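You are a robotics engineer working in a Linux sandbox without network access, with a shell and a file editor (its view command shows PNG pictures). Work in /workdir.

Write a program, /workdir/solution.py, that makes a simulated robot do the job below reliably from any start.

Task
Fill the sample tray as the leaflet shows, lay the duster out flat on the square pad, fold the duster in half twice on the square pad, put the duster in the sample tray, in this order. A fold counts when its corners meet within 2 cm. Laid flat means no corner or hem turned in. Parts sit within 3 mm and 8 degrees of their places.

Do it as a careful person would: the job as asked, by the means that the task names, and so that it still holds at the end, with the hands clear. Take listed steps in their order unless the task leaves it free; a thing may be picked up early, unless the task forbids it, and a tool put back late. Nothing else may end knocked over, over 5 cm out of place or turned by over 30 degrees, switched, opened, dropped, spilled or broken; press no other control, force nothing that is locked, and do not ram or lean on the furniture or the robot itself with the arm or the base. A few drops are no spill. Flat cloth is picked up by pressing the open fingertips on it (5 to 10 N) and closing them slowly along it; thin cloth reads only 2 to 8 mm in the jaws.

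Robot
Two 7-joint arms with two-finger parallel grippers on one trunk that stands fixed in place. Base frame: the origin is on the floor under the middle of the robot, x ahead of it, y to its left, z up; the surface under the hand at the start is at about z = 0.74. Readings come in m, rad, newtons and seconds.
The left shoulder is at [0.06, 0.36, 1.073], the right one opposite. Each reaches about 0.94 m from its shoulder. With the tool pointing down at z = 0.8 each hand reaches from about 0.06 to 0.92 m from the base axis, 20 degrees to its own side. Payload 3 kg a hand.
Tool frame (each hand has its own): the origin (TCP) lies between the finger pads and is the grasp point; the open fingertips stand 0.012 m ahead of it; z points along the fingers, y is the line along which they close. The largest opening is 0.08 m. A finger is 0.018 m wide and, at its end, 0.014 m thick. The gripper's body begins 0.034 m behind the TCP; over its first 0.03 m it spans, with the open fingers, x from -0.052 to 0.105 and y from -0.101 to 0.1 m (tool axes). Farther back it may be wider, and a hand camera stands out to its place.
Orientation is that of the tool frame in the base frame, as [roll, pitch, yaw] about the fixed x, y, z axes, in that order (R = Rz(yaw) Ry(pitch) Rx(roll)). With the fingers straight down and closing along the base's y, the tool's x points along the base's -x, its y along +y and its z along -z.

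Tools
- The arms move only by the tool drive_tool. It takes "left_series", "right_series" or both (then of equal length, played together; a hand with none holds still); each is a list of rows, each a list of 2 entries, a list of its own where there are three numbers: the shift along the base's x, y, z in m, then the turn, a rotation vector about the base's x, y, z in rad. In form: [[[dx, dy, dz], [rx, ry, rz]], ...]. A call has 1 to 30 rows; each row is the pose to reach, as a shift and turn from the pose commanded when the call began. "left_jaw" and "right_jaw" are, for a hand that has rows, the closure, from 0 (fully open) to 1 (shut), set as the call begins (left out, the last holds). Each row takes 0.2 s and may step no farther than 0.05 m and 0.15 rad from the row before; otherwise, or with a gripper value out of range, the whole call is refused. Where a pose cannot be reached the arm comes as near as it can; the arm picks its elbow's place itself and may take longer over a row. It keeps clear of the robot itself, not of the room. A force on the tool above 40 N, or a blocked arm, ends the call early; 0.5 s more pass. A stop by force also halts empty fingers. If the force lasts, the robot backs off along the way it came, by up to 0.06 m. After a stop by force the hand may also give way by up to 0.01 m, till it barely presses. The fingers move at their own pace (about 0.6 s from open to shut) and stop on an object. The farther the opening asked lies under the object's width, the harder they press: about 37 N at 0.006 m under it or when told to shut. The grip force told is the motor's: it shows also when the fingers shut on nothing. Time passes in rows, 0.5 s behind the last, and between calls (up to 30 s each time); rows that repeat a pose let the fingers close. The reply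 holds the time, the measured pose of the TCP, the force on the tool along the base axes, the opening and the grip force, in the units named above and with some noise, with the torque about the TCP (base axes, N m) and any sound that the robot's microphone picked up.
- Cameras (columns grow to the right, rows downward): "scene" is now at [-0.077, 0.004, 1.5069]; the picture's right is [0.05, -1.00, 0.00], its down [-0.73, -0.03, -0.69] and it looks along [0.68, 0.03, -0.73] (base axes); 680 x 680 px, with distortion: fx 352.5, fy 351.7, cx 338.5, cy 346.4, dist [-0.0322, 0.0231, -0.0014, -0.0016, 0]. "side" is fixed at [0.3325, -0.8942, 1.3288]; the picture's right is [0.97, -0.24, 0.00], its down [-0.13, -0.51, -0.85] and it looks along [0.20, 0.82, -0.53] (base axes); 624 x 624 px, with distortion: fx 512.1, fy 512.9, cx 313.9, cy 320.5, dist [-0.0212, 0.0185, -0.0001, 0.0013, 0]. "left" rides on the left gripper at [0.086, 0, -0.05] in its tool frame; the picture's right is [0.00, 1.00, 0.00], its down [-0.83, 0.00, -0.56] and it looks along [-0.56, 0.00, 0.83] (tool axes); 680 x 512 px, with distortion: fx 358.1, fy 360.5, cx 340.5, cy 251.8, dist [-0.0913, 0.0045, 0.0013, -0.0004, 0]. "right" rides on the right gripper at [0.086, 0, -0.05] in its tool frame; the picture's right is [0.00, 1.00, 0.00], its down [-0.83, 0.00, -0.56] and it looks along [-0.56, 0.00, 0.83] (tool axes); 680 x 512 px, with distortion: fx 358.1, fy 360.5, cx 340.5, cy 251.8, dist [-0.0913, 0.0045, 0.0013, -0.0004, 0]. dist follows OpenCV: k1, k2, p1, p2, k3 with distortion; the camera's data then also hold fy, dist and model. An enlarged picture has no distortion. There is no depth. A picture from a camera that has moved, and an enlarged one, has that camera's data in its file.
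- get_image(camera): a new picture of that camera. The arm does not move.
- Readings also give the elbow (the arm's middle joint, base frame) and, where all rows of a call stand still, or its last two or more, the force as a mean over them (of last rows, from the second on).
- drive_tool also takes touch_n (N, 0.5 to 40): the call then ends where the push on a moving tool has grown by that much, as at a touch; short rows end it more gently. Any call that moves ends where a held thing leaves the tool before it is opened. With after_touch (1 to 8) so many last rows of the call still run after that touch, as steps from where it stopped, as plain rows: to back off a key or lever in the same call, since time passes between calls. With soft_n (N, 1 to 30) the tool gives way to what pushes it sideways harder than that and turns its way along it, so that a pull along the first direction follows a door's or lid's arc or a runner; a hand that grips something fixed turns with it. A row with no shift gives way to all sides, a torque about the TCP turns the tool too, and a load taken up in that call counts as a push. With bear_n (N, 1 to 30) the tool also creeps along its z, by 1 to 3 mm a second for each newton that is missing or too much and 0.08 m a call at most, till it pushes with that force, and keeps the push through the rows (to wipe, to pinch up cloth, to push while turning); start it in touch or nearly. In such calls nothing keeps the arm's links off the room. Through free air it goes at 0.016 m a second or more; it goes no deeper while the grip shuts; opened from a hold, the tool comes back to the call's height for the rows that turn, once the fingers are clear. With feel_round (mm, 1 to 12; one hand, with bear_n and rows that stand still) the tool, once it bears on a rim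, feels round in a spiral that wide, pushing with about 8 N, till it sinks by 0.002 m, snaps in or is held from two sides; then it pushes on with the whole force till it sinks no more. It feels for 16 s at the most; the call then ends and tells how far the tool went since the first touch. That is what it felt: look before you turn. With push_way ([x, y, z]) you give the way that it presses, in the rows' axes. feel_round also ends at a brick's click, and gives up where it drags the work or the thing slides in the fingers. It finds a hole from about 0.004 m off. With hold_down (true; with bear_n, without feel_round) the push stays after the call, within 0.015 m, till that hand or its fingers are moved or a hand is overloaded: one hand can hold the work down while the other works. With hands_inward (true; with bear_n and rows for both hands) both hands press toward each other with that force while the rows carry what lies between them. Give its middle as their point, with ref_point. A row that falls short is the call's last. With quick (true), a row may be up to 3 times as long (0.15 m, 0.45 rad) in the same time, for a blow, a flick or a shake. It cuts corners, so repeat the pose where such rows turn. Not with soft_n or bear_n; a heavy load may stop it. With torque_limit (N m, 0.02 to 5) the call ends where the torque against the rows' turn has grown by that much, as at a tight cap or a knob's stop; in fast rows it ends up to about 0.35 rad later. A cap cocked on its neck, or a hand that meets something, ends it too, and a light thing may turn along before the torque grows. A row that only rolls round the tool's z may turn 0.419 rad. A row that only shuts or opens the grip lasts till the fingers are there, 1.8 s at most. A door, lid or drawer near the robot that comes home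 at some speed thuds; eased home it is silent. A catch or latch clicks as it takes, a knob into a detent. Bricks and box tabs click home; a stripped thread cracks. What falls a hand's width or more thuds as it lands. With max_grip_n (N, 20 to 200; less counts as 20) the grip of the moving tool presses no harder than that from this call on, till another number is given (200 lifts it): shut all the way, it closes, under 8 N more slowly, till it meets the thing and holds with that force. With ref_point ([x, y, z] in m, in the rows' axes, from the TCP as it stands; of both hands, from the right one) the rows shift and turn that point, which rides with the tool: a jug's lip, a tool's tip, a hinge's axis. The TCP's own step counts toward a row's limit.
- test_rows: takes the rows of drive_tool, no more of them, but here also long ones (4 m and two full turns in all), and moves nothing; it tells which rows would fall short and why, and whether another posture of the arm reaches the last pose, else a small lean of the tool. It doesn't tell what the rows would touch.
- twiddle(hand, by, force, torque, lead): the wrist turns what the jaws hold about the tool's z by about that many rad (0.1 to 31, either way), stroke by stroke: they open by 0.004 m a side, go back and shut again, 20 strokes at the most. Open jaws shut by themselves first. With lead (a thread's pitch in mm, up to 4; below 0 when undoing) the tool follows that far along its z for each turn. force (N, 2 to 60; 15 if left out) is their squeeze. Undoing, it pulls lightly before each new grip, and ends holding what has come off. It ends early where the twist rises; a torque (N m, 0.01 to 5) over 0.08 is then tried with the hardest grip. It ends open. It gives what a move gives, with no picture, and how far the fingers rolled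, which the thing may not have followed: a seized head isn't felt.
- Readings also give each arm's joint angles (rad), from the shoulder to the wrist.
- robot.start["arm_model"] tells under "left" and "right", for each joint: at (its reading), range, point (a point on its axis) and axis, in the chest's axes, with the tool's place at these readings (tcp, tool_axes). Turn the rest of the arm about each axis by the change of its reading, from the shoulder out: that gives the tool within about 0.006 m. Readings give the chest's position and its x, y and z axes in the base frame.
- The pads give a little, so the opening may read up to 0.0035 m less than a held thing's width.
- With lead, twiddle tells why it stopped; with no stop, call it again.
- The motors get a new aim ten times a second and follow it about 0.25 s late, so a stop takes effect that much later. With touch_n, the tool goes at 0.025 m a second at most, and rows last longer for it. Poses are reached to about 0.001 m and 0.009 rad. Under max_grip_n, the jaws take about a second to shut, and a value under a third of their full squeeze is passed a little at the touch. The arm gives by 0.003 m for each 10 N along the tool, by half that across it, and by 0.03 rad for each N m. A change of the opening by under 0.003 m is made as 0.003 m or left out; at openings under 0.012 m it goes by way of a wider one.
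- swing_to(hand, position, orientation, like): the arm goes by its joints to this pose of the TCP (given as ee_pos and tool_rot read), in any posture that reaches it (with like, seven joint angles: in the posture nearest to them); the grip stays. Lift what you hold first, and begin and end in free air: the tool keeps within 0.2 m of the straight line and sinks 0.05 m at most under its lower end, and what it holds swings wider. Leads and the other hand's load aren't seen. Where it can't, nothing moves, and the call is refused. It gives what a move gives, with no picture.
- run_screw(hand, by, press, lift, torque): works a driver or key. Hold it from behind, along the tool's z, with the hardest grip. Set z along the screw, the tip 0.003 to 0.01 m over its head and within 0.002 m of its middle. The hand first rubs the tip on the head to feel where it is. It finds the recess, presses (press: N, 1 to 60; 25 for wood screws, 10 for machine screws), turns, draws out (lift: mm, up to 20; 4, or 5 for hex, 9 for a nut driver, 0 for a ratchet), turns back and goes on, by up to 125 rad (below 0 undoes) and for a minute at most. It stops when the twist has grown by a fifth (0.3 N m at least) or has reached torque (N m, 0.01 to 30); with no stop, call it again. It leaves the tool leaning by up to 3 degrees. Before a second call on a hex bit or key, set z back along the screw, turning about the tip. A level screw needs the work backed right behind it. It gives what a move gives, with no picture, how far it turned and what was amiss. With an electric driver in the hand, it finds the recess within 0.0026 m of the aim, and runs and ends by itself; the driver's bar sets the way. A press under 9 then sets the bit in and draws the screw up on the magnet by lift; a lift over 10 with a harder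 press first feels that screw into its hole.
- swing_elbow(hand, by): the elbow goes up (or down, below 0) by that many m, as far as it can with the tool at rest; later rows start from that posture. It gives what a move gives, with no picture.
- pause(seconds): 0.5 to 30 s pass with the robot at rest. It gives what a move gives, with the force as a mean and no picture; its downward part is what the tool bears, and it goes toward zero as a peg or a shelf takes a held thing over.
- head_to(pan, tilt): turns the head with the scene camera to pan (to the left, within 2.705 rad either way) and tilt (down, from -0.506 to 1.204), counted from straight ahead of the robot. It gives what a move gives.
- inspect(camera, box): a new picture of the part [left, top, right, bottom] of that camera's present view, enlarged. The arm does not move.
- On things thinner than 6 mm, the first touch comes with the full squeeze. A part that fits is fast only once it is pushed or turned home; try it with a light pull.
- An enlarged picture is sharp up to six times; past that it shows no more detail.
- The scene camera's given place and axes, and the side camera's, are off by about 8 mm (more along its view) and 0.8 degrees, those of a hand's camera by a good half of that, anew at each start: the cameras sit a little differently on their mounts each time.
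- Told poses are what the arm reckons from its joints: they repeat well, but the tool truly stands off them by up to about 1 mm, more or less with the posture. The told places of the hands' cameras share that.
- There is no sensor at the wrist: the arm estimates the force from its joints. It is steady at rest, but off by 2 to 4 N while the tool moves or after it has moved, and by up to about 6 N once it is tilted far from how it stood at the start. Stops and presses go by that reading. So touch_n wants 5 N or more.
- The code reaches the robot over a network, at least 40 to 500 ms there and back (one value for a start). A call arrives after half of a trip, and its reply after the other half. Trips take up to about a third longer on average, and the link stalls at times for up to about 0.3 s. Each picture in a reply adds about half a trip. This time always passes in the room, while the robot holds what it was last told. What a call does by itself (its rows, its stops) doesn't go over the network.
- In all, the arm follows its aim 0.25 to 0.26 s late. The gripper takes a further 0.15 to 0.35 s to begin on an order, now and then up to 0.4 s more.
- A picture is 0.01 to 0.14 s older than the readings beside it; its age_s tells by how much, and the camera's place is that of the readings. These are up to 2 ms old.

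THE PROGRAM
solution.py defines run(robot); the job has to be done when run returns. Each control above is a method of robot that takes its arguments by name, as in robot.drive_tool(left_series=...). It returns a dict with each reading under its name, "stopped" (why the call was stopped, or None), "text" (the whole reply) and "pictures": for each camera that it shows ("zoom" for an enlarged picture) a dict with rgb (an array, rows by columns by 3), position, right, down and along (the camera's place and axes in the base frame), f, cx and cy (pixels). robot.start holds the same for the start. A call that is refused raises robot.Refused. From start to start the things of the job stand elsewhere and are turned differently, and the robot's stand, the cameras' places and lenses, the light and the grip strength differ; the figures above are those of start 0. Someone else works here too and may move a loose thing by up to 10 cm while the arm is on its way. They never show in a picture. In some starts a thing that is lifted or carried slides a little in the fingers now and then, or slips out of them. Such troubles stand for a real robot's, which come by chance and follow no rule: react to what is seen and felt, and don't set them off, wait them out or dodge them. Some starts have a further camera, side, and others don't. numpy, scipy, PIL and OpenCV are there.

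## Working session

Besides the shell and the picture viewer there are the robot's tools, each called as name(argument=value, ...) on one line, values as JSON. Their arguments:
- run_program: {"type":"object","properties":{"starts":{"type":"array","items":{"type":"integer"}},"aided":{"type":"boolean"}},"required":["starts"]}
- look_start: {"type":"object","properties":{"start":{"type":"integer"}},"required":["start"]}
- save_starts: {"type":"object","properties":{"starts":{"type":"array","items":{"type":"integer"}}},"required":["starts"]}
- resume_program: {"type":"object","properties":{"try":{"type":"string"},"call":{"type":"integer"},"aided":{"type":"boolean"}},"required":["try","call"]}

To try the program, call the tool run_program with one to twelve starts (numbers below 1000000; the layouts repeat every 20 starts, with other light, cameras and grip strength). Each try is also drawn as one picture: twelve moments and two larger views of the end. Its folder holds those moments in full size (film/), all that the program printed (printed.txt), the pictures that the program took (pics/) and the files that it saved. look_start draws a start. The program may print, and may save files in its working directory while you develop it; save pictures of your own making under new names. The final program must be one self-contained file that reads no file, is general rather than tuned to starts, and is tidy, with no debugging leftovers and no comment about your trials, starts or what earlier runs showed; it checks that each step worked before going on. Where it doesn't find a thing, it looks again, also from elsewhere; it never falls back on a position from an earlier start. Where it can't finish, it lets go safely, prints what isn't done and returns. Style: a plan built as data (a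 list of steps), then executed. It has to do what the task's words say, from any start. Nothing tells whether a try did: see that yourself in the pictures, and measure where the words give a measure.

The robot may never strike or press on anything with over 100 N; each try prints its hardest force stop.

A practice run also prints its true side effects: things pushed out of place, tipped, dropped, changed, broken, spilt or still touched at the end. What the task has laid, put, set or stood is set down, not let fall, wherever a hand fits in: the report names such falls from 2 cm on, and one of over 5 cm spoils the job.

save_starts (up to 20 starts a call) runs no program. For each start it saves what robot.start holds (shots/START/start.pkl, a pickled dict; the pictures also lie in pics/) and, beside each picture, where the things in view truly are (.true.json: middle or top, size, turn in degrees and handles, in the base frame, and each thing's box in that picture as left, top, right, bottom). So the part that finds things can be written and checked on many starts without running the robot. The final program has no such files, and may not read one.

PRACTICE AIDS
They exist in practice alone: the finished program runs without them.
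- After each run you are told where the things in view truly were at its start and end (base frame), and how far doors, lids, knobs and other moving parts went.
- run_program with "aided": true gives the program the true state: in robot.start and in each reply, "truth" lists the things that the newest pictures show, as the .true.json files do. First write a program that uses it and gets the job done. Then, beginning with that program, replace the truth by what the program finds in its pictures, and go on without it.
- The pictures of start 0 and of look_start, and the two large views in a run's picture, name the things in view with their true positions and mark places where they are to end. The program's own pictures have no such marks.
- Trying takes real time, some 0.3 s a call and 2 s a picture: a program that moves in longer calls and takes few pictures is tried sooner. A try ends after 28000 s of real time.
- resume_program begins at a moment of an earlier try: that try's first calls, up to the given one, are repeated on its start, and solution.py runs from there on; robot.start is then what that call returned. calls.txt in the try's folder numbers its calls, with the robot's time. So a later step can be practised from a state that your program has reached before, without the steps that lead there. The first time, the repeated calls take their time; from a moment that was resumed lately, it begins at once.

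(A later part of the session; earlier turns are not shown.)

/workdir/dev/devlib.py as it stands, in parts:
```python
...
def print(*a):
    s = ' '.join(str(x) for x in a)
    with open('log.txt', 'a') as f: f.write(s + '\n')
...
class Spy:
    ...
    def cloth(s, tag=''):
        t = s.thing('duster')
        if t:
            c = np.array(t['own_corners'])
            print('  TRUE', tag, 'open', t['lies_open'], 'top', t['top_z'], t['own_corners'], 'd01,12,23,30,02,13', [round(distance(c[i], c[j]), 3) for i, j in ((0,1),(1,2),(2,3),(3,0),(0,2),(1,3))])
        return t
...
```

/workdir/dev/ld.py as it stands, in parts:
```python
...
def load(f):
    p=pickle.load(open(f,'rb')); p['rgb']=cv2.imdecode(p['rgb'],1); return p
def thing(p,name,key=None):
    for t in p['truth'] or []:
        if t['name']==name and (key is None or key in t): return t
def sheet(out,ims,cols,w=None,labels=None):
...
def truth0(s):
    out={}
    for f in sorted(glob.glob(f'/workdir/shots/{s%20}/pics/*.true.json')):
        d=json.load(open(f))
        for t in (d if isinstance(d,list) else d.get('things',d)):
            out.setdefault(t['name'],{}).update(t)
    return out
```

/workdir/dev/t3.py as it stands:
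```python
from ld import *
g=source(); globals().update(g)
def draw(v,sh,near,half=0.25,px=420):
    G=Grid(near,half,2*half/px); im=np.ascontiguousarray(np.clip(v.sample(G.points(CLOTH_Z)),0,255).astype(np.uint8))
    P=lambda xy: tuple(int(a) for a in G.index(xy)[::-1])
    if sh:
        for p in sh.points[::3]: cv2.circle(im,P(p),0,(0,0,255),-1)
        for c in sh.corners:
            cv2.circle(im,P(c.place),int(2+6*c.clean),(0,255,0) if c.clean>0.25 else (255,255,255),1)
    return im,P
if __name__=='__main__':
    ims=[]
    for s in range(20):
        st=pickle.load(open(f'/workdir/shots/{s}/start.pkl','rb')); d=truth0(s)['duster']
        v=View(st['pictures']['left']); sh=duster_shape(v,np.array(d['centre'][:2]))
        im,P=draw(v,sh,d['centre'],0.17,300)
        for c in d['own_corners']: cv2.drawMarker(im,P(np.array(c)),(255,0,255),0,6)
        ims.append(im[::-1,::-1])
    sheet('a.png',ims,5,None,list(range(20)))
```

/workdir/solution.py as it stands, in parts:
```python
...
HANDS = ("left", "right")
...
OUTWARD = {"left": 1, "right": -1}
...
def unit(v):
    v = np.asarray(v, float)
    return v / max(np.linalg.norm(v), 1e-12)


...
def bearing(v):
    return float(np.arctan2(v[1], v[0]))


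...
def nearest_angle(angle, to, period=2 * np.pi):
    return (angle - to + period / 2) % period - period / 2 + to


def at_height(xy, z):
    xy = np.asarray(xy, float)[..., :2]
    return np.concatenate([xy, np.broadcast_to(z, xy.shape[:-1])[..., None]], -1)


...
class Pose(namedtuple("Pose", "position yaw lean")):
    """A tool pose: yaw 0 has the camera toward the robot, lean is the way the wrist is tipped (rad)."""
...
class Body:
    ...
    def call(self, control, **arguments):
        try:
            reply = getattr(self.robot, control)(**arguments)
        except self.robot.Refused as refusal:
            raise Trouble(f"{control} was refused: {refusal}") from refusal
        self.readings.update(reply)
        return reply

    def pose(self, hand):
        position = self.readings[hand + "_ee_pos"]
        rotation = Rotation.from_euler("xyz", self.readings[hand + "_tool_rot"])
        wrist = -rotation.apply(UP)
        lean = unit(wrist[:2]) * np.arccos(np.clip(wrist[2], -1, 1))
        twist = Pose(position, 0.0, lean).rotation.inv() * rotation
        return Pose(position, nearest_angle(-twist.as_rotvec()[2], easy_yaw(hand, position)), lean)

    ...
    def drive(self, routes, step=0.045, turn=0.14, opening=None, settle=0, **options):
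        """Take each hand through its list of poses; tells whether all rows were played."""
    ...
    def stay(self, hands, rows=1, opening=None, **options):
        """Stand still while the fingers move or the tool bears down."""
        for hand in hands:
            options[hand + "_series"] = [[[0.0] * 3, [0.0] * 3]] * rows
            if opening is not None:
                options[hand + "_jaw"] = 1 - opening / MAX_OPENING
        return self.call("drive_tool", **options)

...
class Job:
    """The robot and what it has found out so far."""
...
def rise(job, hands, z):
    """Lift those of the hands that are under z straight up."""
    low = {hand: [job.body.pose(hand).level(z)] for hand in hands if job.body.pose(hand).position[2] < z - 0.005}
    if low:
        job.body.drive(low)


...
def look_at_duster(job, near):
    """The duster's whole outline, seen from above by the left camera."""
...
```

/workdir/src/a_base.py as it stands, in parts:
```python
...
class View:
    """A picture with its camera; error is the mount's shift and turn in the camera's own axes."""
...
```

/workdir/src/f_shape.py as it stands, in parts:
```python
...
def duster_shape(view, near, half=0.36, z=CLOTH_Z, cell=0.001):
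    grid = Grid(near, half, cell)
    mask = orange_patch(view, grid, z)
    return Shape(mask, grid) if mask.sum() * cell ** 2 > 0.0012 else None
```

View /workdir/runs/007_start0/film.png

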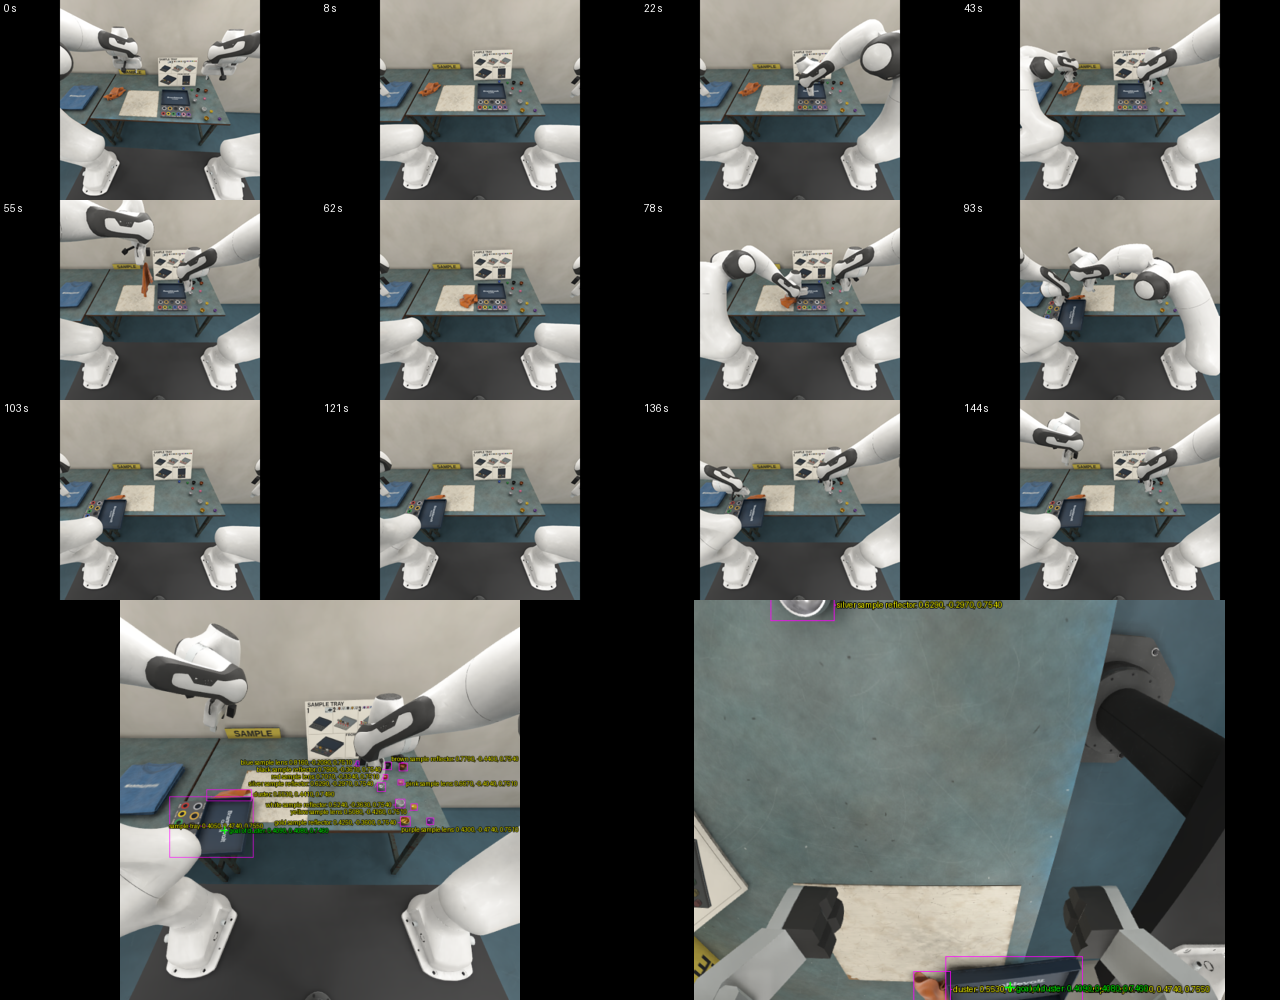

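```bash
cd /workdir/dev && cat > looks.py <<'EOF'
import sys,re
from t3 import *
def errs(d):
    for l in open(d+'/log.txt'):
        if l.startswith('frames'):
            m=re.findall(r"'(left|right)': array\(\[([^\]]*)\]",l)
            return {h:np.array([float(x) for x in v.split(',')]) for h,v in m}
def looks(d,half=0.24,px=300):
    E=errs(d); out=[]; L=open(d+'/log.txt').read().split('\n'); last=None; on=False
    pad=np.array(truth0(int(d.split('start')[1]))['square pad']['top'][:2])
    for l in L:
        if l.startswith('frames'): on=True
        m=re.match(r"\s+\[(\d+)\].*(get_image|inspect) \{'camera': '(left|right)'",l)
        if m and on:
            p=load(f'{d}/p{int(m[1]):03d}.pkl'); v=View(p,E[m[3]]); t=thing(p,'duster')
            c=np.array(t['centre'][:2]) if t else pad
            sh=duster_shape(v,c); im,P=draw(v,sh,c,half,px)
            if t:
                for q in t['own_corners']: cv2.drawMarker(im,P(np.array(q)),(255,0,255),0,6)
            out.append((im[::-1,::-1],f"{d.split('start')[1]}:{m[1]}{m[3][0]} {t['lies_open'] if t else ''} {sh.area/0.0784 if sh else 0:.2f}"))
    return out
if __name__=='__main__':
    n=int(sys.argv[2]); px=int(sys.argv[3]); ims=[];lb=[]
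    for s in sys.argv[4:]:
        o=looks(f'/workdir/runs/{sys.argv[1]}_start{s}',px=px)
        o=o[:n] if n>0 else o[n:]
        o+=[(np.zeros((px,px,3)),'')]*(abs(n)-len(o))
        ims+=[a for a,b in o]; lb+=[b for a,b in o]
    sheet('a.png',ims,abs(n),None,lb)
EOF
python looks.py 007 7 250 3 5 6 7 8 10; cd ../runs; for s in 3 5 6 7 8 10; do echo == $s; grep -E "^(TRAIL|LAY|TROUBLE|real)|stopped" 007_start$s/log.txt | cut -c1-150 | sed 's/LAY.*/LAY/' | tr '\n' ';'; echo; grep -o "jaw': 1.0} [LR]x3.*" 007_start$s/log.txt | grep -o "o=[0-9.]*" | tr '\n' ' '; echo; done
```

```text
== 3
TRAIL;   [40] t=73.0 drive_tool {'touch_n': 5} Lx23 [0.4104, 0.2229, 1.0208] F[-0.8, -2.5, -0.4] o=0.0025/33.1 Rx23 [0.41, -0.0112, 1.0202] F[0.2, 2.9, 2.9];LAY;   [53] t=102.3 drive_tool {'touch_n': 5} Lx4 [0.7794, 0.1911, 1.0399] F[0.6, -2.3, 0.2] o=0.0021/35.0 Rx4 [0.7794, -0.0395, 1.0403] F[-0.6, 1.2, 3.1];LAY;   [67] t=129.6 drive_tool {'touch_n': 5} Lx2 [0.4205, 0.1979, 1.0399] F[0.6, -2.7, -0.6] o=0.0023/34.8 Rx2 [0.4199, -0.0471, 1.0403] F[0.4, 2.0, 0.7];LAY;   [81] t=157.2 drive_tool {'touch_n': 5} Lx2 [0.7797, 0.1963, 1.0405] F[-1.0, -1.5, 0.1] o=0.0023/34.9 Rx2 [0.7801, -0.0473, 1.0398] F[1.8, 1.6, 2.5];real 521.3077743053436;
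o=0.0024 o=0.0024 o=0.0021 o=0.0016 o=0.0023 o=0.0021 o=0.0023 o=0.0073 
== 5
TRAIL;   [40] t=69.3 drive_tool {'touch_n': 5} Lx19 [0.3399, 0.3466, 1.0199] F[-0.6, -4.2, 0.9] o=0.0043/39.9 Rx19 [0.3405, 0.0648, 1.02] F[-1.0, 3.9, -0.1];LAY;   [53] t=95.7 drive_tool {'touch_n': 5} Lx4 [0.6304, 0.2948, 1.0397] F[0.5, -1.9, -0.5] o=0.002/40.2 Rx4 [0.6292, 0.0571, 1.0409] F[0.0, 3.5, -0.1] o;real 355.36973309516907;
o=0.0043 o=0.003 o=0.0023 o=0.0013 
== 6
TRAIL;   [40] t=94.3 drive_tool {'touch_n': 5} Lx20 [0.3397, 0.3392, 1.0203] F[1.5, -2.2, -0.1] o=0.0025/11.1 Rx20 [0.3398, 0.0725, 1.0208] F[-0.8, 1.6, -0.;TRAIL;   [62] t=145.9 drive_tool {'touch_n': 5} Lx18 [0.34, 0.3623, 1.0199] F[-0.3, -4.4, -0.3] o=0.0024/24.7 Rx18 [0.3392, 0.0507, 1.0207] F[0.0, 2.8, -2.4;LAY;   [75] t=176.8 drive_tool {'touch_n': 5} Lx3 [0.6807, 0.2974, 1.0394] F[0.9, -3.3, -1.4] o=0.0023/25.3 Rx3 [0.6798, 0.0549, 1.0411] F[0.3, 3.2, -1.3];LAY;   [89] t=210.2 drive_tool {'touch_n': 5} Lx3 [0.3303, 0.2951, 1.0403] F[0.1, -3.1, -0.5] o=0.0023/22.8 Rx3 [0.3297, 0.0567, 1.04] F[-0.4, 2.2, -1.9] ;real 673.1920580863953;
o=0.0025 o=0.0034 o=0.0023 o=0.0019 o=0.0024 o=0.0023 o=0.0023 o=0.0023 
== 7
TRAIL;   [40] t=70.6 drive_tool {'touch_n': 5} Lx21 [0.46, 0.2807, 1.0206] F[0.3, -5.0, 2.2] o=0.0023/32.8 Rx21 [0.4595, 0.0306, 1.0205] F[0.0, 3.2, -0.5] o;LAY;   [53] t=98.8 drive_tool {'touch_n': 5} Lx11 [0.8304, 0.2021, 1.0399] F[0.1, -3.9, 0.8] o=0.0021/32.0 Rx11 [0.8295, 0.0488, 1.0394] F[-0.6, 1.6, -0.5;LAY;   [67] t=128.7 drive_tool {'touch_n': 5} Lx3 [0.4699, 0.2448, 1.0397] F[-0.3, 0.4, 0.2] o=0.0021/32.0 Rx3 [0.4705, 0.0065, 1.0408] F[-0.8, -1.3, 0.7];TROUBLE the duster slipped or the hands were stopped;LAY;   [83] t=160.8 drive_tool {'touch_n': 5} Lx10 [0.8308, 0.213, 1.0402] F[0.1, -3.2, 0.4] o=0.0021/29.8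 Rx10 [0.8301, 0.0361, 1.0394] F[1.0, 1.1, 1.1] ;real 539.7672507762909;
o=0.0075 o=0.0026 o=0.0021 o=0.0021 o=0.0021 o=0.0086 o=0.0021 o=0.0029 
== 8
TRAIL;   [40] t=84.0 drive_tool {'touch_n': 5} Lx19 [0.4099, 0.2451, 1.0204] F[-0.1, -4.2, -0.7] o=0.0029/26.3 Rx19 [0.4098, -0.0329, 1.0201] F[-1.1, 3.9, -;LAY;   [53] t=113.1 drive_tool {'touch_n': 5} Lx2 [0.7799, 0.1978, 1.04] F[-0.3, -2.9, 1.1] o=0.0025/10.5 Rx2 [0.7797, -0.0442, 1.0408] F[0.7, 3.1, -0.9] ;LAY;   [67] t=142.7 drive_tool {'touch_n': 5} Lx2 [0.4199, 0.1975, 1.0399] F[-0.5, -3.8, 0.4] o=0.0022/23.5 Rx2 [0.4201, -0.0453, 1.0404] F[0.4, 3.0, -2.2;LAY;   [81] t=172.7 drive_tool {'touch_n': 5} Lx2 [0.7797, 0.1948, 1.0408] F[0.0, -2.2, -0.1] o=0.0022/25.2 Rx2 [0.7795, -0.0423, 1.0408] F[0.8, 2.0, -1.2;real 539.1262345314026;
o=0.0029 o=0.0019 o=0.0025 o=0.0024 o=0.0022 o=0.0022 o=0.0022 o=0.0025 
== 10
TRAIL;   [40] t=79.6 drive_tool {'touch_n': 5} Lx19 [0.3398, 0.301, 1.0207] F[0.3, -2.7, 0.5] o=0.002/43.2 Rx19 [0.3395, 0.0128, 1.0201] F[-1.8, 3.0, -0.9] ;LAY;   [53] t=105.9 drive_tool {'touch_n': 5} Lx3 [0.6289, 0.2436, 1.0398] F[0.0, -2.0, 0.2] o=0.0021/43.2 Rx3 [0.6282, 0.0103, 1.0402] F[-0.8, 4.5, -0.4];LAY;   [67] t=133.7 drive_tool {'touch_n': 5} Lx3 [0.3301, 0.247, 1.0402] F[-1.7, -3.7, 0.2] o=0.002/43.7 Rx3 [0.3299, 0.0069, 1.0404] F[-0.1, 2.6, -0.6] ;LAY;real 514.483992099762;
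o=0.002 o=0.0021 o=0.0021 o=0.002 o=0.002 o=0.0021 o=0.002 o=0.002 
```

View /workdir/view/a.png

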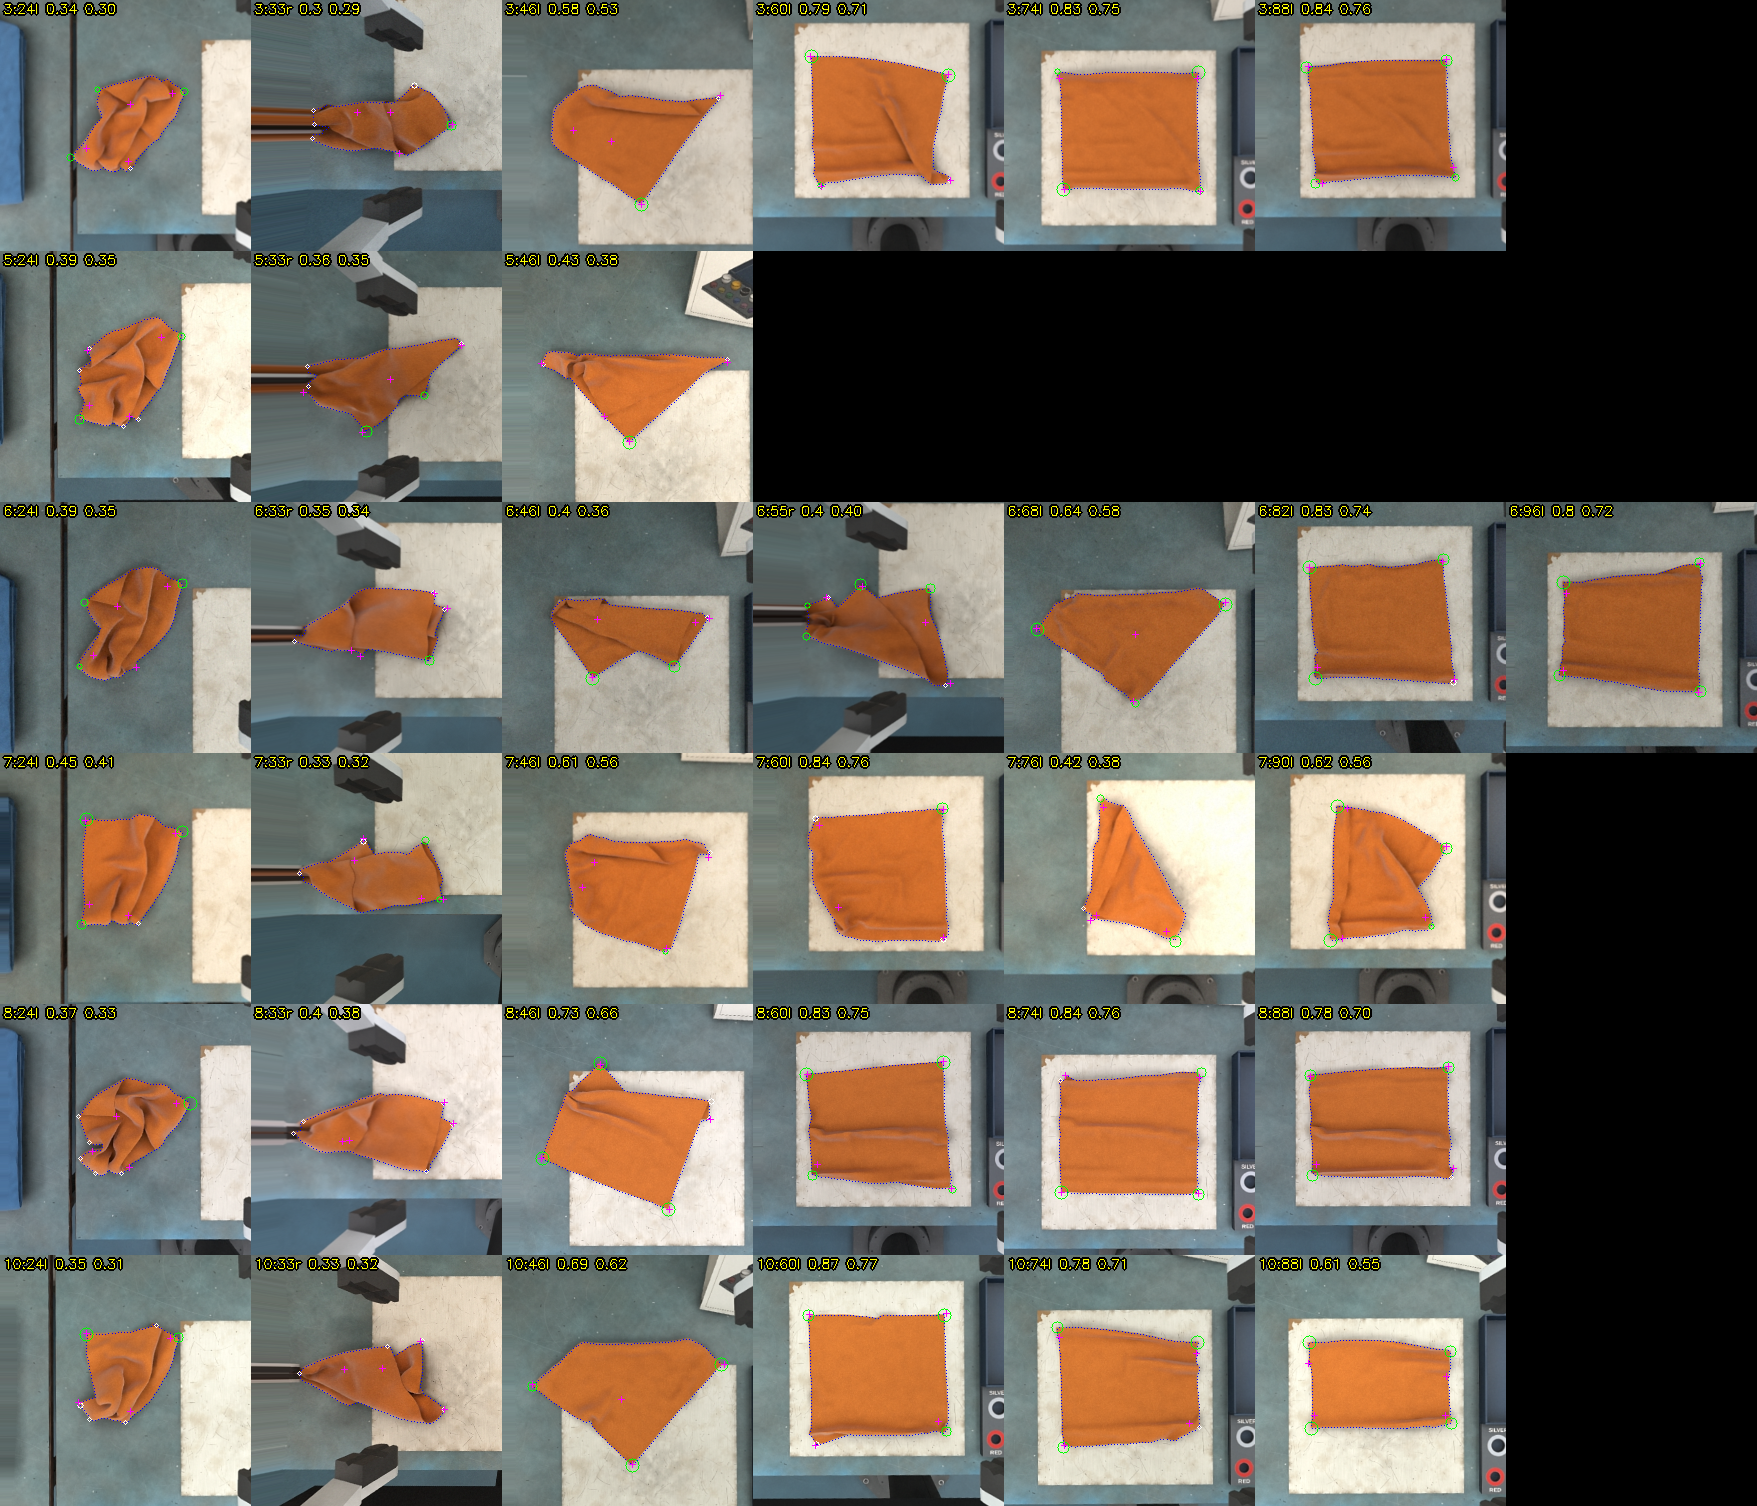

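```bash
cd /workdir/runs; for s in 8 10; do echo == $s; grep -E "TRUE" 007_start$s/log.txt | sed -n '4,20p' | cut -c1-220; done; grep -A14 "^LAY" 007_start10/log.txt | sed -n '17,32p' | cut -c1-230; grep -B3 -A3 TROUBLE 007_start7/log.txt | cut -c1-260;  tail -22 007_start5/log.txt | head -8| cut -c1-300; sed -n '14,22p' 007_start11/log.txt | cut -c1-250; cd ../dev; python - <<'EOF'
from ld import *
ims=[load(f'../runs/007_start{s}/p{n:03d}.pkl')['rgb'][20:400,140:560] for s,n in ((10,60),(10,74),(10,88),(8,60),(8,74),(3,88))]
sheet('a.png',ims,3,560)
EOF
```

```text
== 8
  TRUE look1 open 0.73 top 0.772 [[0.502, 0.054, 0.748], [0.6, 0.299, 0.741], [0.781, 0.185, 0.754], [0.675, -0.025, 0.745]] d01,12,23,30,02,13 [0.264, 0.214, 0.235, 0.19, 0.308, 0.333]
  TRUE hung open 0.08 top 1.038 [[0.776, -0.061, 1.016], [0.772, 0.203, 0.999], [0.807, 0.212, 0.824], [0.777, -0.035, 0.8]] d01,12,23,30,02,13 [0.265, 0.179, 0.25, 0.218, 0.335, 0.31]
  TRUE laid open 0.83 top 0.758 [[0.477, -0.06, 0.743], [0.503, 0.204, 0.743], [0.686, 0.223, 0.753], [0.711, -0.038, 0.743]] d01,12,23,30,02,13 [0.265, 0.184, 0.262, 0.235, 0.352, 0.319]
  TRUE look2 open 0.83 top 0.763 [[0.468, -0.053, 0.743], [0.513, 0.205, 0.743], [0.686, 0.223, 0.753], [0.711, -0.038, 0.743]] d01,12,23,30,02,13 [0.262, 0.174, 0.262, 0.243, 0.352, 0.313]
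  TRUE hung open 0.08 top 1.038 [[0.417, -0.055, 0.808], [0.422, 0.205, 0.814], [0.431, 0.208, 1.009], [0.424, -0.06, 1.006]] d01,12,23,30,02,13 [0.26, 0.195, 0.268, 0.198, 0.331, 0.327]
  TRUE laid open 0.82 top 0.762 [[0.502, -0.056, 0.743], [0.504, 0.207, 0.743], [0.725, 0.199, 0.743], [0.71, -0.059, 0.743]] d01,12,23,30,02,13 [0.263, 0.221, 0.258, 0.208, 0.339, 0.336]
  TRUE look3 open 0.84 top 0.765 [[0.502, -0.056, 0.743], [0.504, 0.207, 0.743], [0.728, 0.198, 0.743], [0.724, -0.058, 0.743]] d01,12,23,30,02,13 [0.263, 0.224, 0.256, 0.222, 0.34, 0.344]
  TRUE hung open 0.08 top 1.039 [[0.779, -0.06, 1.017], [0.781, 0.206, 0.997], [0.791, 0.215, 0.827], [0.779, -0.049, 0.82]] d01,12,23,30,02,13 [0.267, 0.171, 0.264, 0.197, 0.334, 0.31]
  TRUE laid open 0.8 top 0.756 [[0.495, -0.061, 0.743], [0.502, 0.205, 0.743], [0.68, 0.217, 0.754], [0.699, -0.048, 0.743]] d01,12,23,30,02,13 [0.266, 0.179, 0.266, 0.204, 0.334, 0.321]
  TRUE end open 0.78 top 0.762 [[0.505, -0.059, 0.743], [0.513, 0.205, 0.744], [0.682, 0.217, 0.753], [0.7, -0.048, 0.743]] d01,12,23,30,02,13 [0.264, 0.17, 0.266, 0.195, 0.328, 0.315]
== 10
  TRUE look1 open 0.69 top 0.763 [[0.427, 0.159, 0.749], [0.62, -0.017, 0.744], [0.552, 0.18, 0.744], [0.581, 0.351, 0.741]] d01,12,23,30,02,13 [0.261, 0.208, 0.173, 0.246, 0.127, 0.37]
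  TRUE hung open 0.07 top 1.038 [[0.618, 0.257, 1.009], [0.621, -0.003, 1.0], [0.603, 0.013, 0.807], [0.625, 0.257, 0.807]] d01,12,23,30,02,13 [0.26, 0.194, 0.245, 0.202, 0.317, 0.324]
  TRUE laid open 0.84 top 0.761 [[0.32, 0.249, 0.747], [0.352, 0.01, 0.743], [0.555, -0.006, 0.743], [0.553, 0.257, 0.743]] d01,12,23,30,02,13 [0.241, 0.204, 0.263, 0.233, 0.347, 0.318]
  TRUE look2 open 0.87 top 0.763 [[0.303, 0.245, 0.744], [0.349, 0.009, 0.743], [0.555, -0.006, 0.743], [0.553, 0.257, 0.743]] d01,12,23,30,02,13 [0.24, 0.207, 0.263, 0.25, 0.356, 0.321]
  TRUE hung open 0.06 top 1.038 [[0.323, 0.243, 0.812], [0.341, -0.006, 0.834], [0.331, -0.008, 0.996], [0.331, 0.258, 1.006]] d01,12,23,30,02,13 [0.251, 0.162, 0.266, 0.195, 0.311, 0.315]
  TRUE laid open 0.79 top 0.762 [[0.357, 0.243, 0.748], [0.4, 0.003, 0.743], [0.548, -0.01, 0.743], [0.562, 0.257, 0.743]] d01,12,23,30,02,13 [0.244, 0.149, 0.267, 0.206, 0.317, 0.301]
  TRUE look3 open 0.78 top 0.763 [[0.357, 0.244, 0.748], [0.4, 0.003, 0.743], [0.534, -0.01, 0.743], [0.564, 0.254, 0.746]] d01,12,23,30,02,13 [0.245, 0.135, 0.266, 0.207, 0.31, 0.3]
  TRUE hung open 0.09 top 1.038 [[0.321, 0.243, 0.844], [0.348, -0.007, 0.869], [0.329, -0.01, 0.971], [0.328, 0.257, 0.98]] d01,12,23,30,02,13 [0.253, 0.104, 0.267, 0.137, 0.283, 0.287]
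  TRUE laid open 0.62 top 0.761 [[0.43, 0.245, 0.743], [0.434, -0.007, 0.743], [0.516, -0.01, 0.743], [0.53, 0.257, 0.747]] d01,12,23,30,02,13 [0.252, 0.082, 0.267, 0.101, 0.269, 0.281]
  TRUE end open 0.61 top 0.763 [[0.431, 0.246, 0.743], [0.431, -0.005, 0.743], [0.506, -0.008, 0.743], [0.53, 0.257, 0.744]] d01,12,23,30,02,13 [0.251, 0.075, 0.266, 0.1, 0.265, 0.28]
LAY ({'left': Pose(position=array([0.5222, 0.2432, 0.759 ]), yaw=-1.6097273686878868, lean=array([0., 0.])), 'right': Pose(position=array([0.5133, 0.0137, 0.759 ]), yaw=1.5318652849019063, lean=array([0., 0.]))}, array([-0.9992,  
   [61] t=122.5 drive_tool {'left_jaw': 0.562, 'right_jaw': 0.562} Lx9 [0.5222, 0.243, 0.8145] F[-1.3, -1.3, 0.5] o=0.0351/0.1 Rx9 [0.5127, 0.0126, 0.8152] F[-0.3, -1.2, -0.6] o=0.0354/0.0
   [62] t=123.8 drive_tool {} Lx3 [0.522, 0.2433, 0.7592] F[-0.8, -0.7, 1.2] o=0.0351/0.1 Rx3 [0.5131, 0.0133, 0.759] F[0.0, -2.5, -1.6] o=0.0354/0.0
   [63] t=125.2 drive_tool {'bear_n': 7} Lx4 [0.5221, 0.2436, 0.7556] F[-0.8, -1.1, 3.9] o=0.0351/0.0 Rx4 [0.5133, 0.0133, 0.7557] F[-2.1, -3.1, 6.1] o=0.0354/0.0
   [64] t=127.6 drive_tool {'bear_n': 7, 'left_jaw': 1.0, 'right_jaw': 1.0} Lx2 [0.522, 0.2434, 0.7554] F[-2.0, -0.9, 7.3] o=0.002/42.7 Rx2 [0.5136, 0.0137, 0.7557] F[-0.4, -1.2, 6.3] o=0.0021/42.5
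   [65] t=128.9 drive_tool {'left_jaw': 1.0, 'right_jaw': 1.0} Lx3 [0.5216, 0.2432, 0.7834] F[-0.3, -0.8, -0.5] o=0.002/43.5 Rx3 [0.5131, 0.0131, 0.7827] F[-0.8, 1.2, -2.4] o=0.0021/43.1
   [66] t=132.3 drive_tool {} Lx14 [0.3301, 0.2415, 1.0401] F[-1.2, -1.2, -0.6] o=0.002/42.8 Rx14 [0.3298, 0.0116, 1.04] F[-0.3, -0.3, -0.4] o=0.0021/43.8
   [67] t=133.7 drive_tool {'touch_n': 5} Lx3 [0.3301, 0.247, 1.0402] F[-1.7, -3.7, 0.2] o=0.002/43.7 Rx3 [0.3299, 0.0069, 1.0404] F[-0.1, 2.6, -0.6] o=0.0021/43.3 stopped in row 3 (left hand): the force on the tool changed by as 
  TRUE hung open 0.06 top 1.038 [[0.323, 0.243, 0.812], [0.341, -0.006, 0.834], [0.331, -0.008, 0.996], [0.331, 0.258, 1.006]] d01,12,23,30,02,13 [0.251, 0.162, 0.266, 0.195, 0.311, 0.315]
   [68] t=137.5 drive_tool {} Lx15 [0.5623, 0.2449, 0.763] F[0.5, -0.6, 10.8] o=0.0021/42.6 Rx15 [0.5612, 0.0078, 0.7583] F[-2.5, 0.0, 0.0] o=0.0021/42.8
  TRUE laid open 0.79 top 0.762 [[0.357, 0.243, 0.748], [0.4, 0.003, 0.743], [0.548, -0.01, 0.743], [0.562, 0.257, 0.743]] d01,12,23,30,02,13 [0.244, 0.149, 0.267, 0.206, 0.317, 0.301]
   [69] t=138.8 drive_tool {'bear_n': 4} Lx3 [0.5611, 0.245, 0.764] F[0.7, -1.3, 4.8] o=0.0021/43.3 Rx3 [0.5614, 0.0082, 0.7568] F[-2.2, -0.8, 4.2] o=0.0021/43.1
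   [70] t=140.4 drive_tool {'bear_n': 4, 'left_jaw': 0.562, 'right_jaw': 0.562} Lx3 [0.5606, 0.2452, 0.7622] F[1.0, -1.1, 1.8] o=0.0351/0.1 Rx3 [0.5621, 0.0083, 0.7566] F[-0.1, -1.5, 4.4] o=0.0348/0.0
   [71] t=142.2 drive_tool {} Lx2 [0.5605, 0.2449, 0.8148] F[-0.4, -0.7, -0.1] o=0.0351/0.0 Rx2 [0.5606, 0.0086, 0.8127] F[0.0, -0.2, 0.0] o=0.0351/0.0
   [72] t=143.3 drive_tool {} Lx2 [0.5604, 0.2448, 0.8595] F[0.4, -0.6, 0.1] o=0.0351/0.1 Rx2 [0.561, 0.0086, 0.8596] F[0.1, 1.3, -1.3] o=0.0351/0.1
--
   [67] t=128.7 drive_tool {'touch_n': 5} Lx3 [0.4699, 0.2448, 1.0397] F[-0.3, 0.4, 0.2] o=0.0021/32.0 Rx3 [0.4705, 0.0065, 1.0408] F[-0.8, -1.3, 0.7] o=0.0/23.3 stopped in row 3 (right hand): the force on the tool changed by as much as was asked; the commande
  TRUE hung open 0.16 top 1.037 [[0.404, 0.265, 0.821], [0.496, 0.319, 0.75], [0.478, 0.241, 0.825], [0.464, 0.261, 1.011]] d01,12,23,30,02,13 [0.128, 0.11, 0.188, 0.199, 0.078, 0.269]
   [68] t=132.6 drive_tool {} Lx16 [0.7625, 0.2419, 0.76] F[0.1, -0.5, 0.4] o=0.0021/32.3 Rx16 [0.7623, 0.0087, 0.7582] F[0.2, -2.4, 1.1] o=0.0/23.9
TROUBLE the duster slipped or the hands were stopped
   [69] t=134.0 drive_tool {'left_jaw': 0.562, 'right_jaw': 0.562} Lx2 [0.7624, 0.242, 0.7596] F[0.1, 0.1, -0.7] o=0.0351/0.0 Rx2 [0.7623, 0.0087, 0.7581] F[0.1, -2.5, 1.1] o=0.0351/0.1
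   [70] t=135.1 drive_tool {} Lx2 [0.7625, 0.2422, 0.8146] F[-0.8, 0.1, -0.2] o=0.0351/0.0 Rx2 [0.7618, 0.0087, 0.8157] F[-0.6, -2.0, 1.4] o=0.0351/0.1
   [71] t=136.1 drive_tool {} Lx2 [0.7629, 0.2424, 0.8699] F[-2.0, -0.6, -0.8] o=0.0351/0.1 Rx2 [0.7622, 0.008, 0.8691] F[0.8, 0.0, -0.8] o=0.0351/0.0
   [71] t=115.0 drive_tool {'left_jaw': 0.0, 'right_jaw': 0.0} Lx8 [0.3387, 0.2924, 0.8017] F[0.2, 1.3, 0.7] o=0.0799/0.0 Rx8 [0.3528, -0.1056, 0.8982] F[-1.3, 1.2, -1.3] o=0.0799/0.1 left hand out of reach, approached as far as the arm can: row 1 (row 1: joint 4 at its end (1 is at the shoulder); s
   [72] t=115.8 drive_tool {} Lx2 [0.3387, 0.2924, 0.8017] F[0.0, 1.3, 0.7] o=0.0799/0.1 left hand out of reach, approached as far as the arm can: row 1 (row 1: joint 4 at its end (1 is at the shoulder); short by 0.034 m and 0.0 rad)
   [73] t=116.7 drive_tool {'left_jaw': 0.0, 'right_jaw': 0.0} Lx12 [0.3386, 0.2925, 0.8017] F[0.9, 0.9, 0.3] o=0.0799/0.0 Rx12 [0.3545, -0.1468, 0.91] F[-1.2, 0.7, 0.1] o=0.0799/0.0 left hand out of reach, approached as far as the arm can: row 1 (row 1: joint 4 at its end (1 is at the shoulder); sh
   [74] t=117.8 head_to {'pan': 0.0, 'tilt': 0.87}
   [75] t=117.8 get_image {'camera': 'scene'}
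   [76] t=118.7 drive_tool {} Lx2 [0.3386, 0.2926, 0.8017] F[0.9, 1.0, 0.2] o=0.0799/0.0 left hand out of reach, approached as far as the arm can: row 1 (row 1: joint 4 at its end (1 is at the shoulder); short by 0.029 m and 0.0 rad)
   [77] t=119.5 drive_tool {'left_jaw': 0.0, 'right_jaw': 0.0} Lx9 [0.3387, 0.2924, 0.8017] F[0.5, 0.6, -0.8] o=0.0799/0.0 Rx9 [0.3565, -0.1585, 0.9143] F[-1.9, 1.3, -0.2] o=0.0799/0.1 left hand out of reach, approached as far as the arm can: row 1 (row 1: joint 4 at its end (1 is at the shoulder); 
   [78] t=120.3 drive_tool {} Lx2 [0.3387, 0.2924, 0.8018] F[0.5, 0.8, -0.8] o=0.0799/0.0 left hand out of reach, approached as far as the arm can: row 1 (row 1: joint 4 at its end (1 is at the shoulder); short by 0.034 m and 0.0 rad)
   [14] t=30.4 drive_tool {'right_jaw': 0.0} Rx8 [0.3813, -0.5991, 1.0304] F[1.2, -1.8, -0.4] o=0.0799/0.1
   [15] t=34.6 drive_tool {'left_jaw': 0.0} Lx13 [0.6209, 0.1006, 1.0361] F[1.4, 0.2, -1.6] o=0.0799/0.1
   [16] t=34.6 get_image {'camera': 'left'}
   [17] t=38.3 drive_tool {'left_jaw': 0.0} Lx7 [0.6714, -0.0211, 1.0346] F[0.6, 0.4, -0.6] o=0.0799/0.0
   [18] t=38.3 get_image {'camera': 'left'}
   [19] t=42.3 drive_tool {'left_jaw': 0.0} Lx12 [0.5417, -0.0513, 1.0156] F[0.7, 0.5, 0.4] o=0.0799/0.0
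   [20] t=42.3 get_image {'camera': 'left'}
   [21] t=44.8 drive_tool {'left_jaw': 0.0} Lx5 [0.7222, -0.0523, 1.0151] F[-0.4, -0.2, 1.2] o=0.0799/0.0
   [22] t=44.8 get_image {'camera': 'left'}
```

View /workdir/view/a.png

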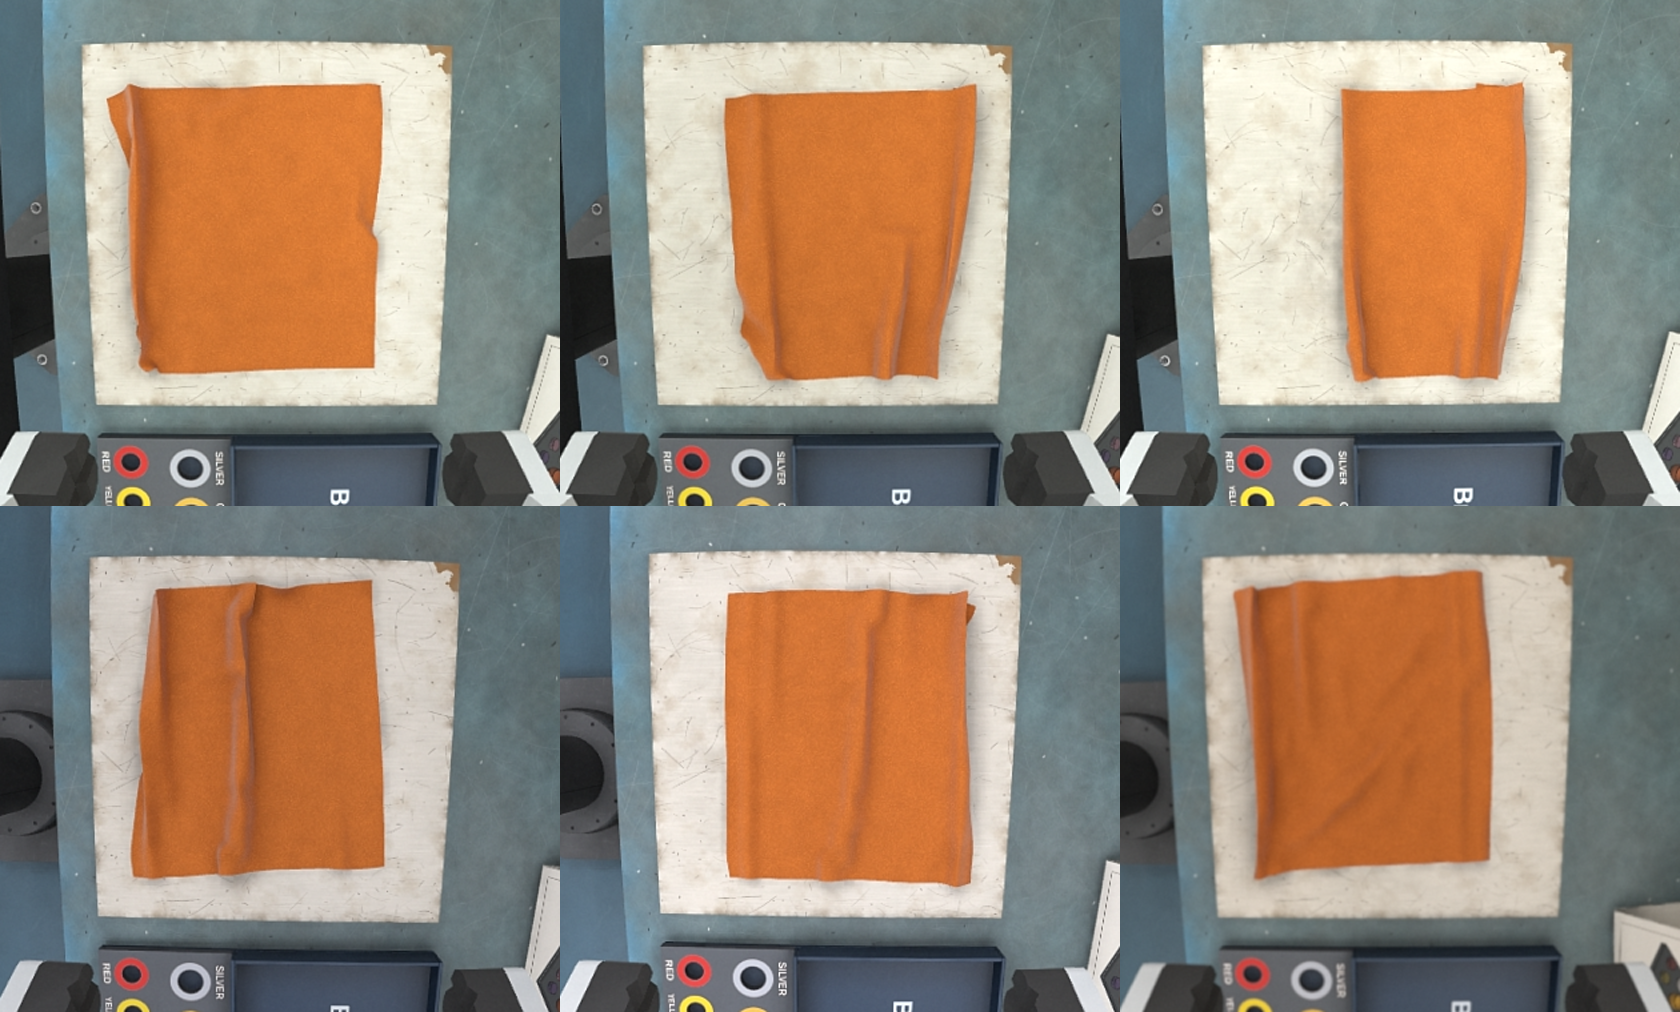

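```bash
cd /workdir && cat > dev/ctx.py <<'EOF'
import sys,re
for l in open(f'/workdir/runs/{sys.argv[1]}/log.txt'):
    if l.startswith('frames'):
        fr=[[float(x) for x in v.split()] for v in re.findall(r"\[([^\]]*)\]",l)[:3]]
        E={h:[float(x) for x in v.split(',')] for h,v in re.findall(r"'(left|right)': array\(\[([^\]]*)\]",l)}
        print(f'''
def resumed(robot):
    robot.start=dict(robot.start); robot.start.setdefault('pictures',{{}})
    job=Job(robot); job.tray,job.pad,job.leaflet=[np.array(f) for f in {fr}]
    job.body.camera_error.update({{h:np.array(e) for h,e in {E}.items()}})
    job.body.call('pause',seconds=0.5)
    print('frames',job.tray,job.pad,job.leaflet,job.body.camera_error)
    return job
''')
        break
EOF
cat > dev/rs.sh <<'EOF'
#!/bin/bash
# rs.sh run_dir experiment.py
cd /workdir; python dev/ctx.py $1 > /tmp/ctx.py; cat src/*.py dev/devlib.py /tmp/ctx.py $2 > solution.py; python -c "import solution"
EOF
chmod +x dev/rs.sh
cat > dev/e6.py <<'EOF'
def snap(job,tag):
    s=look_at_duster(job,job.pad[:2]); job.body.robot.cloth(tag); print('  SHAPE',round(s.area/0.28**2,2),[(c.place,round(c.clean,2)) for c in s.corners]); return s
def wipe2(job,a0,a1,b0,b1,force,lean=0.0):
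    b=job.body
    along=unit(np.array(a0)-b0); yaw=nearest_angle(bearing(along),np.pi/2)
    P=lambda h,xy,z: Pose(at_height(xy,z),yaw-np.pi*(h=='left'),along*OUTWARD[h]*lean)
    b.drive({'left':[P('left',a0,0.83)],'right':[P('right',b0,0.83)]},opening=0.0)
    b.drive({'left':[P('left',a0,0.759)],'right':[P('right',b0,0.759)]},step=0.025)
    b.stay(HANDS,4,bear_n=force)
    z={h:b.pose(h).position[2] for h in HANDS}
    for t in (0.33,0.66,1):
        b.drive({'left':[P('left',np.array(a0)+(np.array(a1)-a0)*t,z['left'])],'right':[P('right',np.array(b0)+(np.array(b1)-b0)*t,z['right'])]},step=0.006,bear_n=force); b.robot.cloth()
    rise(job,HANDS,0.83)
@dev
def run(robot):
    job=resumed(robot); b=job.body
    s=snap(job,'start'); c=s.middle
    # pleat runs along y: pull the diagonal apart (left far-left, right near-right)
    u=unit([1,1.0])
    wipe2(job,c+u*0.09,c+u*0.19,c-u*0.09,c-u*0.19,4)
    s=snap(job,'diag'); c=s.middle
    u=unit([-1,1.0])
    wipe2(job,c+u*0.11,c+u*0.19,c-u*0.11,c-u*0.19,4)
    s=snap(job,'diag2'); c=s.middle
    u=unit([1,0.0])
    wipe2(job,c+u*0.08,c+u*0.16,c-u*0.08,c-u*0.16,4,0.15)
    s=snap(job,'x'); c=s.middle
EOF
dev/rs.sh 007_start8 dev/e6.py; sed -n '70,76p' runs/007_start8/calls.txt | cut -c1-150
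```

```text
70 150.0 s drive_tool
71 151.3 s drive_tool
72 152.7 s drive_tool
73 155.9 s drive_tool
74 156.2 s get_image
75 159.6 s drive_tool
76 161.7 s drive_tool
```

resume_program(try="007_start8", call=73, aided=true)

```text
start 8: the program ran to its end; ended at 218 s after 33 calls; force stops 0; side effects: none; picture: runs/008_start8/film.png
truly, at the start (base frame, m): gold sample reflector middle [0.54, -0.456, 0.754], turned 112.0 degrees; white sample reflector middle [0.571, -0.535, 0.754], turned -15.0 degrees; silver sample reflector middle [0.784, -0.476, 0.754], turned -99.0 degrees; brown sample reflector middle [0.46, -0.578, 0.754], turned -107.0 degrees; black sample reflector middle [0.72, -0.457, 0.754], turned 15.0 degrees; blue sample lens middle [0.507, -0.512, 0.751], turned -179.0 degrees; pink sample lens middle [0.472, -0.462, 0.751], turned 83.0 degrees; red sample lens middle [0.664, -0.521, 0.751], turned -85.0 degrees; purple sample lens middle [0.657, -0.47, 0.751], turned 98.0 degrees; yellow sample lens middle [0.811, -0.596, 0.751], turned 148.0 degrees; green sample lens middle [0.809, -0.351, 0.751], turned -125.0 degrees; duster middle [0.607, 0.392, 0.755], its own corners [[0.565, 0.457, 0.741], [0.535, 0.386, 0.741], [0.658, 0.295, 0.742], [0.633, 0.411, 0.758]], 37% lying open; square pad top [0.6, 0.075, 0.742], turned -90.0 degrees; sample tray top [0.667, -0.26, 0.745], turned -90.0 degrees; sample tray middle [0.6, -0.26, 0.754], turned -90.0 degrees
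truly, at the end (base frame, m): gold sample reflector middle [0.54, -0.456, 0.754], turned 112.0 degrees; white sample reflector middle [0.571, -0.535, 0.754], turned -15.0 degrees; silver sample reflector middle [0.784, -0.476, 0.754], turned -99.0 degrees; brown sample reflector middle [0.46, -0.578, 0.754], turned -107.0 degrees; black sample reflector middle [0.72, -0.457, 0.754], turned 15.0 degrees; blue sample lens middle [0.507, -0.512, 0.751], turned -179.0 degrees; pink sample lens middle [0.472, -0.462, 0.751], turned 83.0 degrees; red sample lens middle [0.664, -0.521, 0.751], turned -85.0 degrees; purple sample lens middle [0.657, -0.47, 0.751], turned 98.0 degrees; yellow sample lens middle [0.811, -0.596, 0.751], turned 148.0 degrees; green sample lens middle [0.809, -0.351, 0.751], turned -125.0 degrees; duster middle [0.652, 0.054, 0.744], its own corners [[0.523, -0.072, 0.75], [0.529, 0.189, 0.743], [0.769, 0.181, 0.743], [0.753, -0.077, 0.743]], 88% lying open; square pad top [0.6, 0.075, 0.742], turned -90.0 degrees; sample tray top [0.667, -0.26, 0.745], turned -90.0 degrees; sample tray middle [0.6, -0.26, 0.754], turned -90.0 degrees
```

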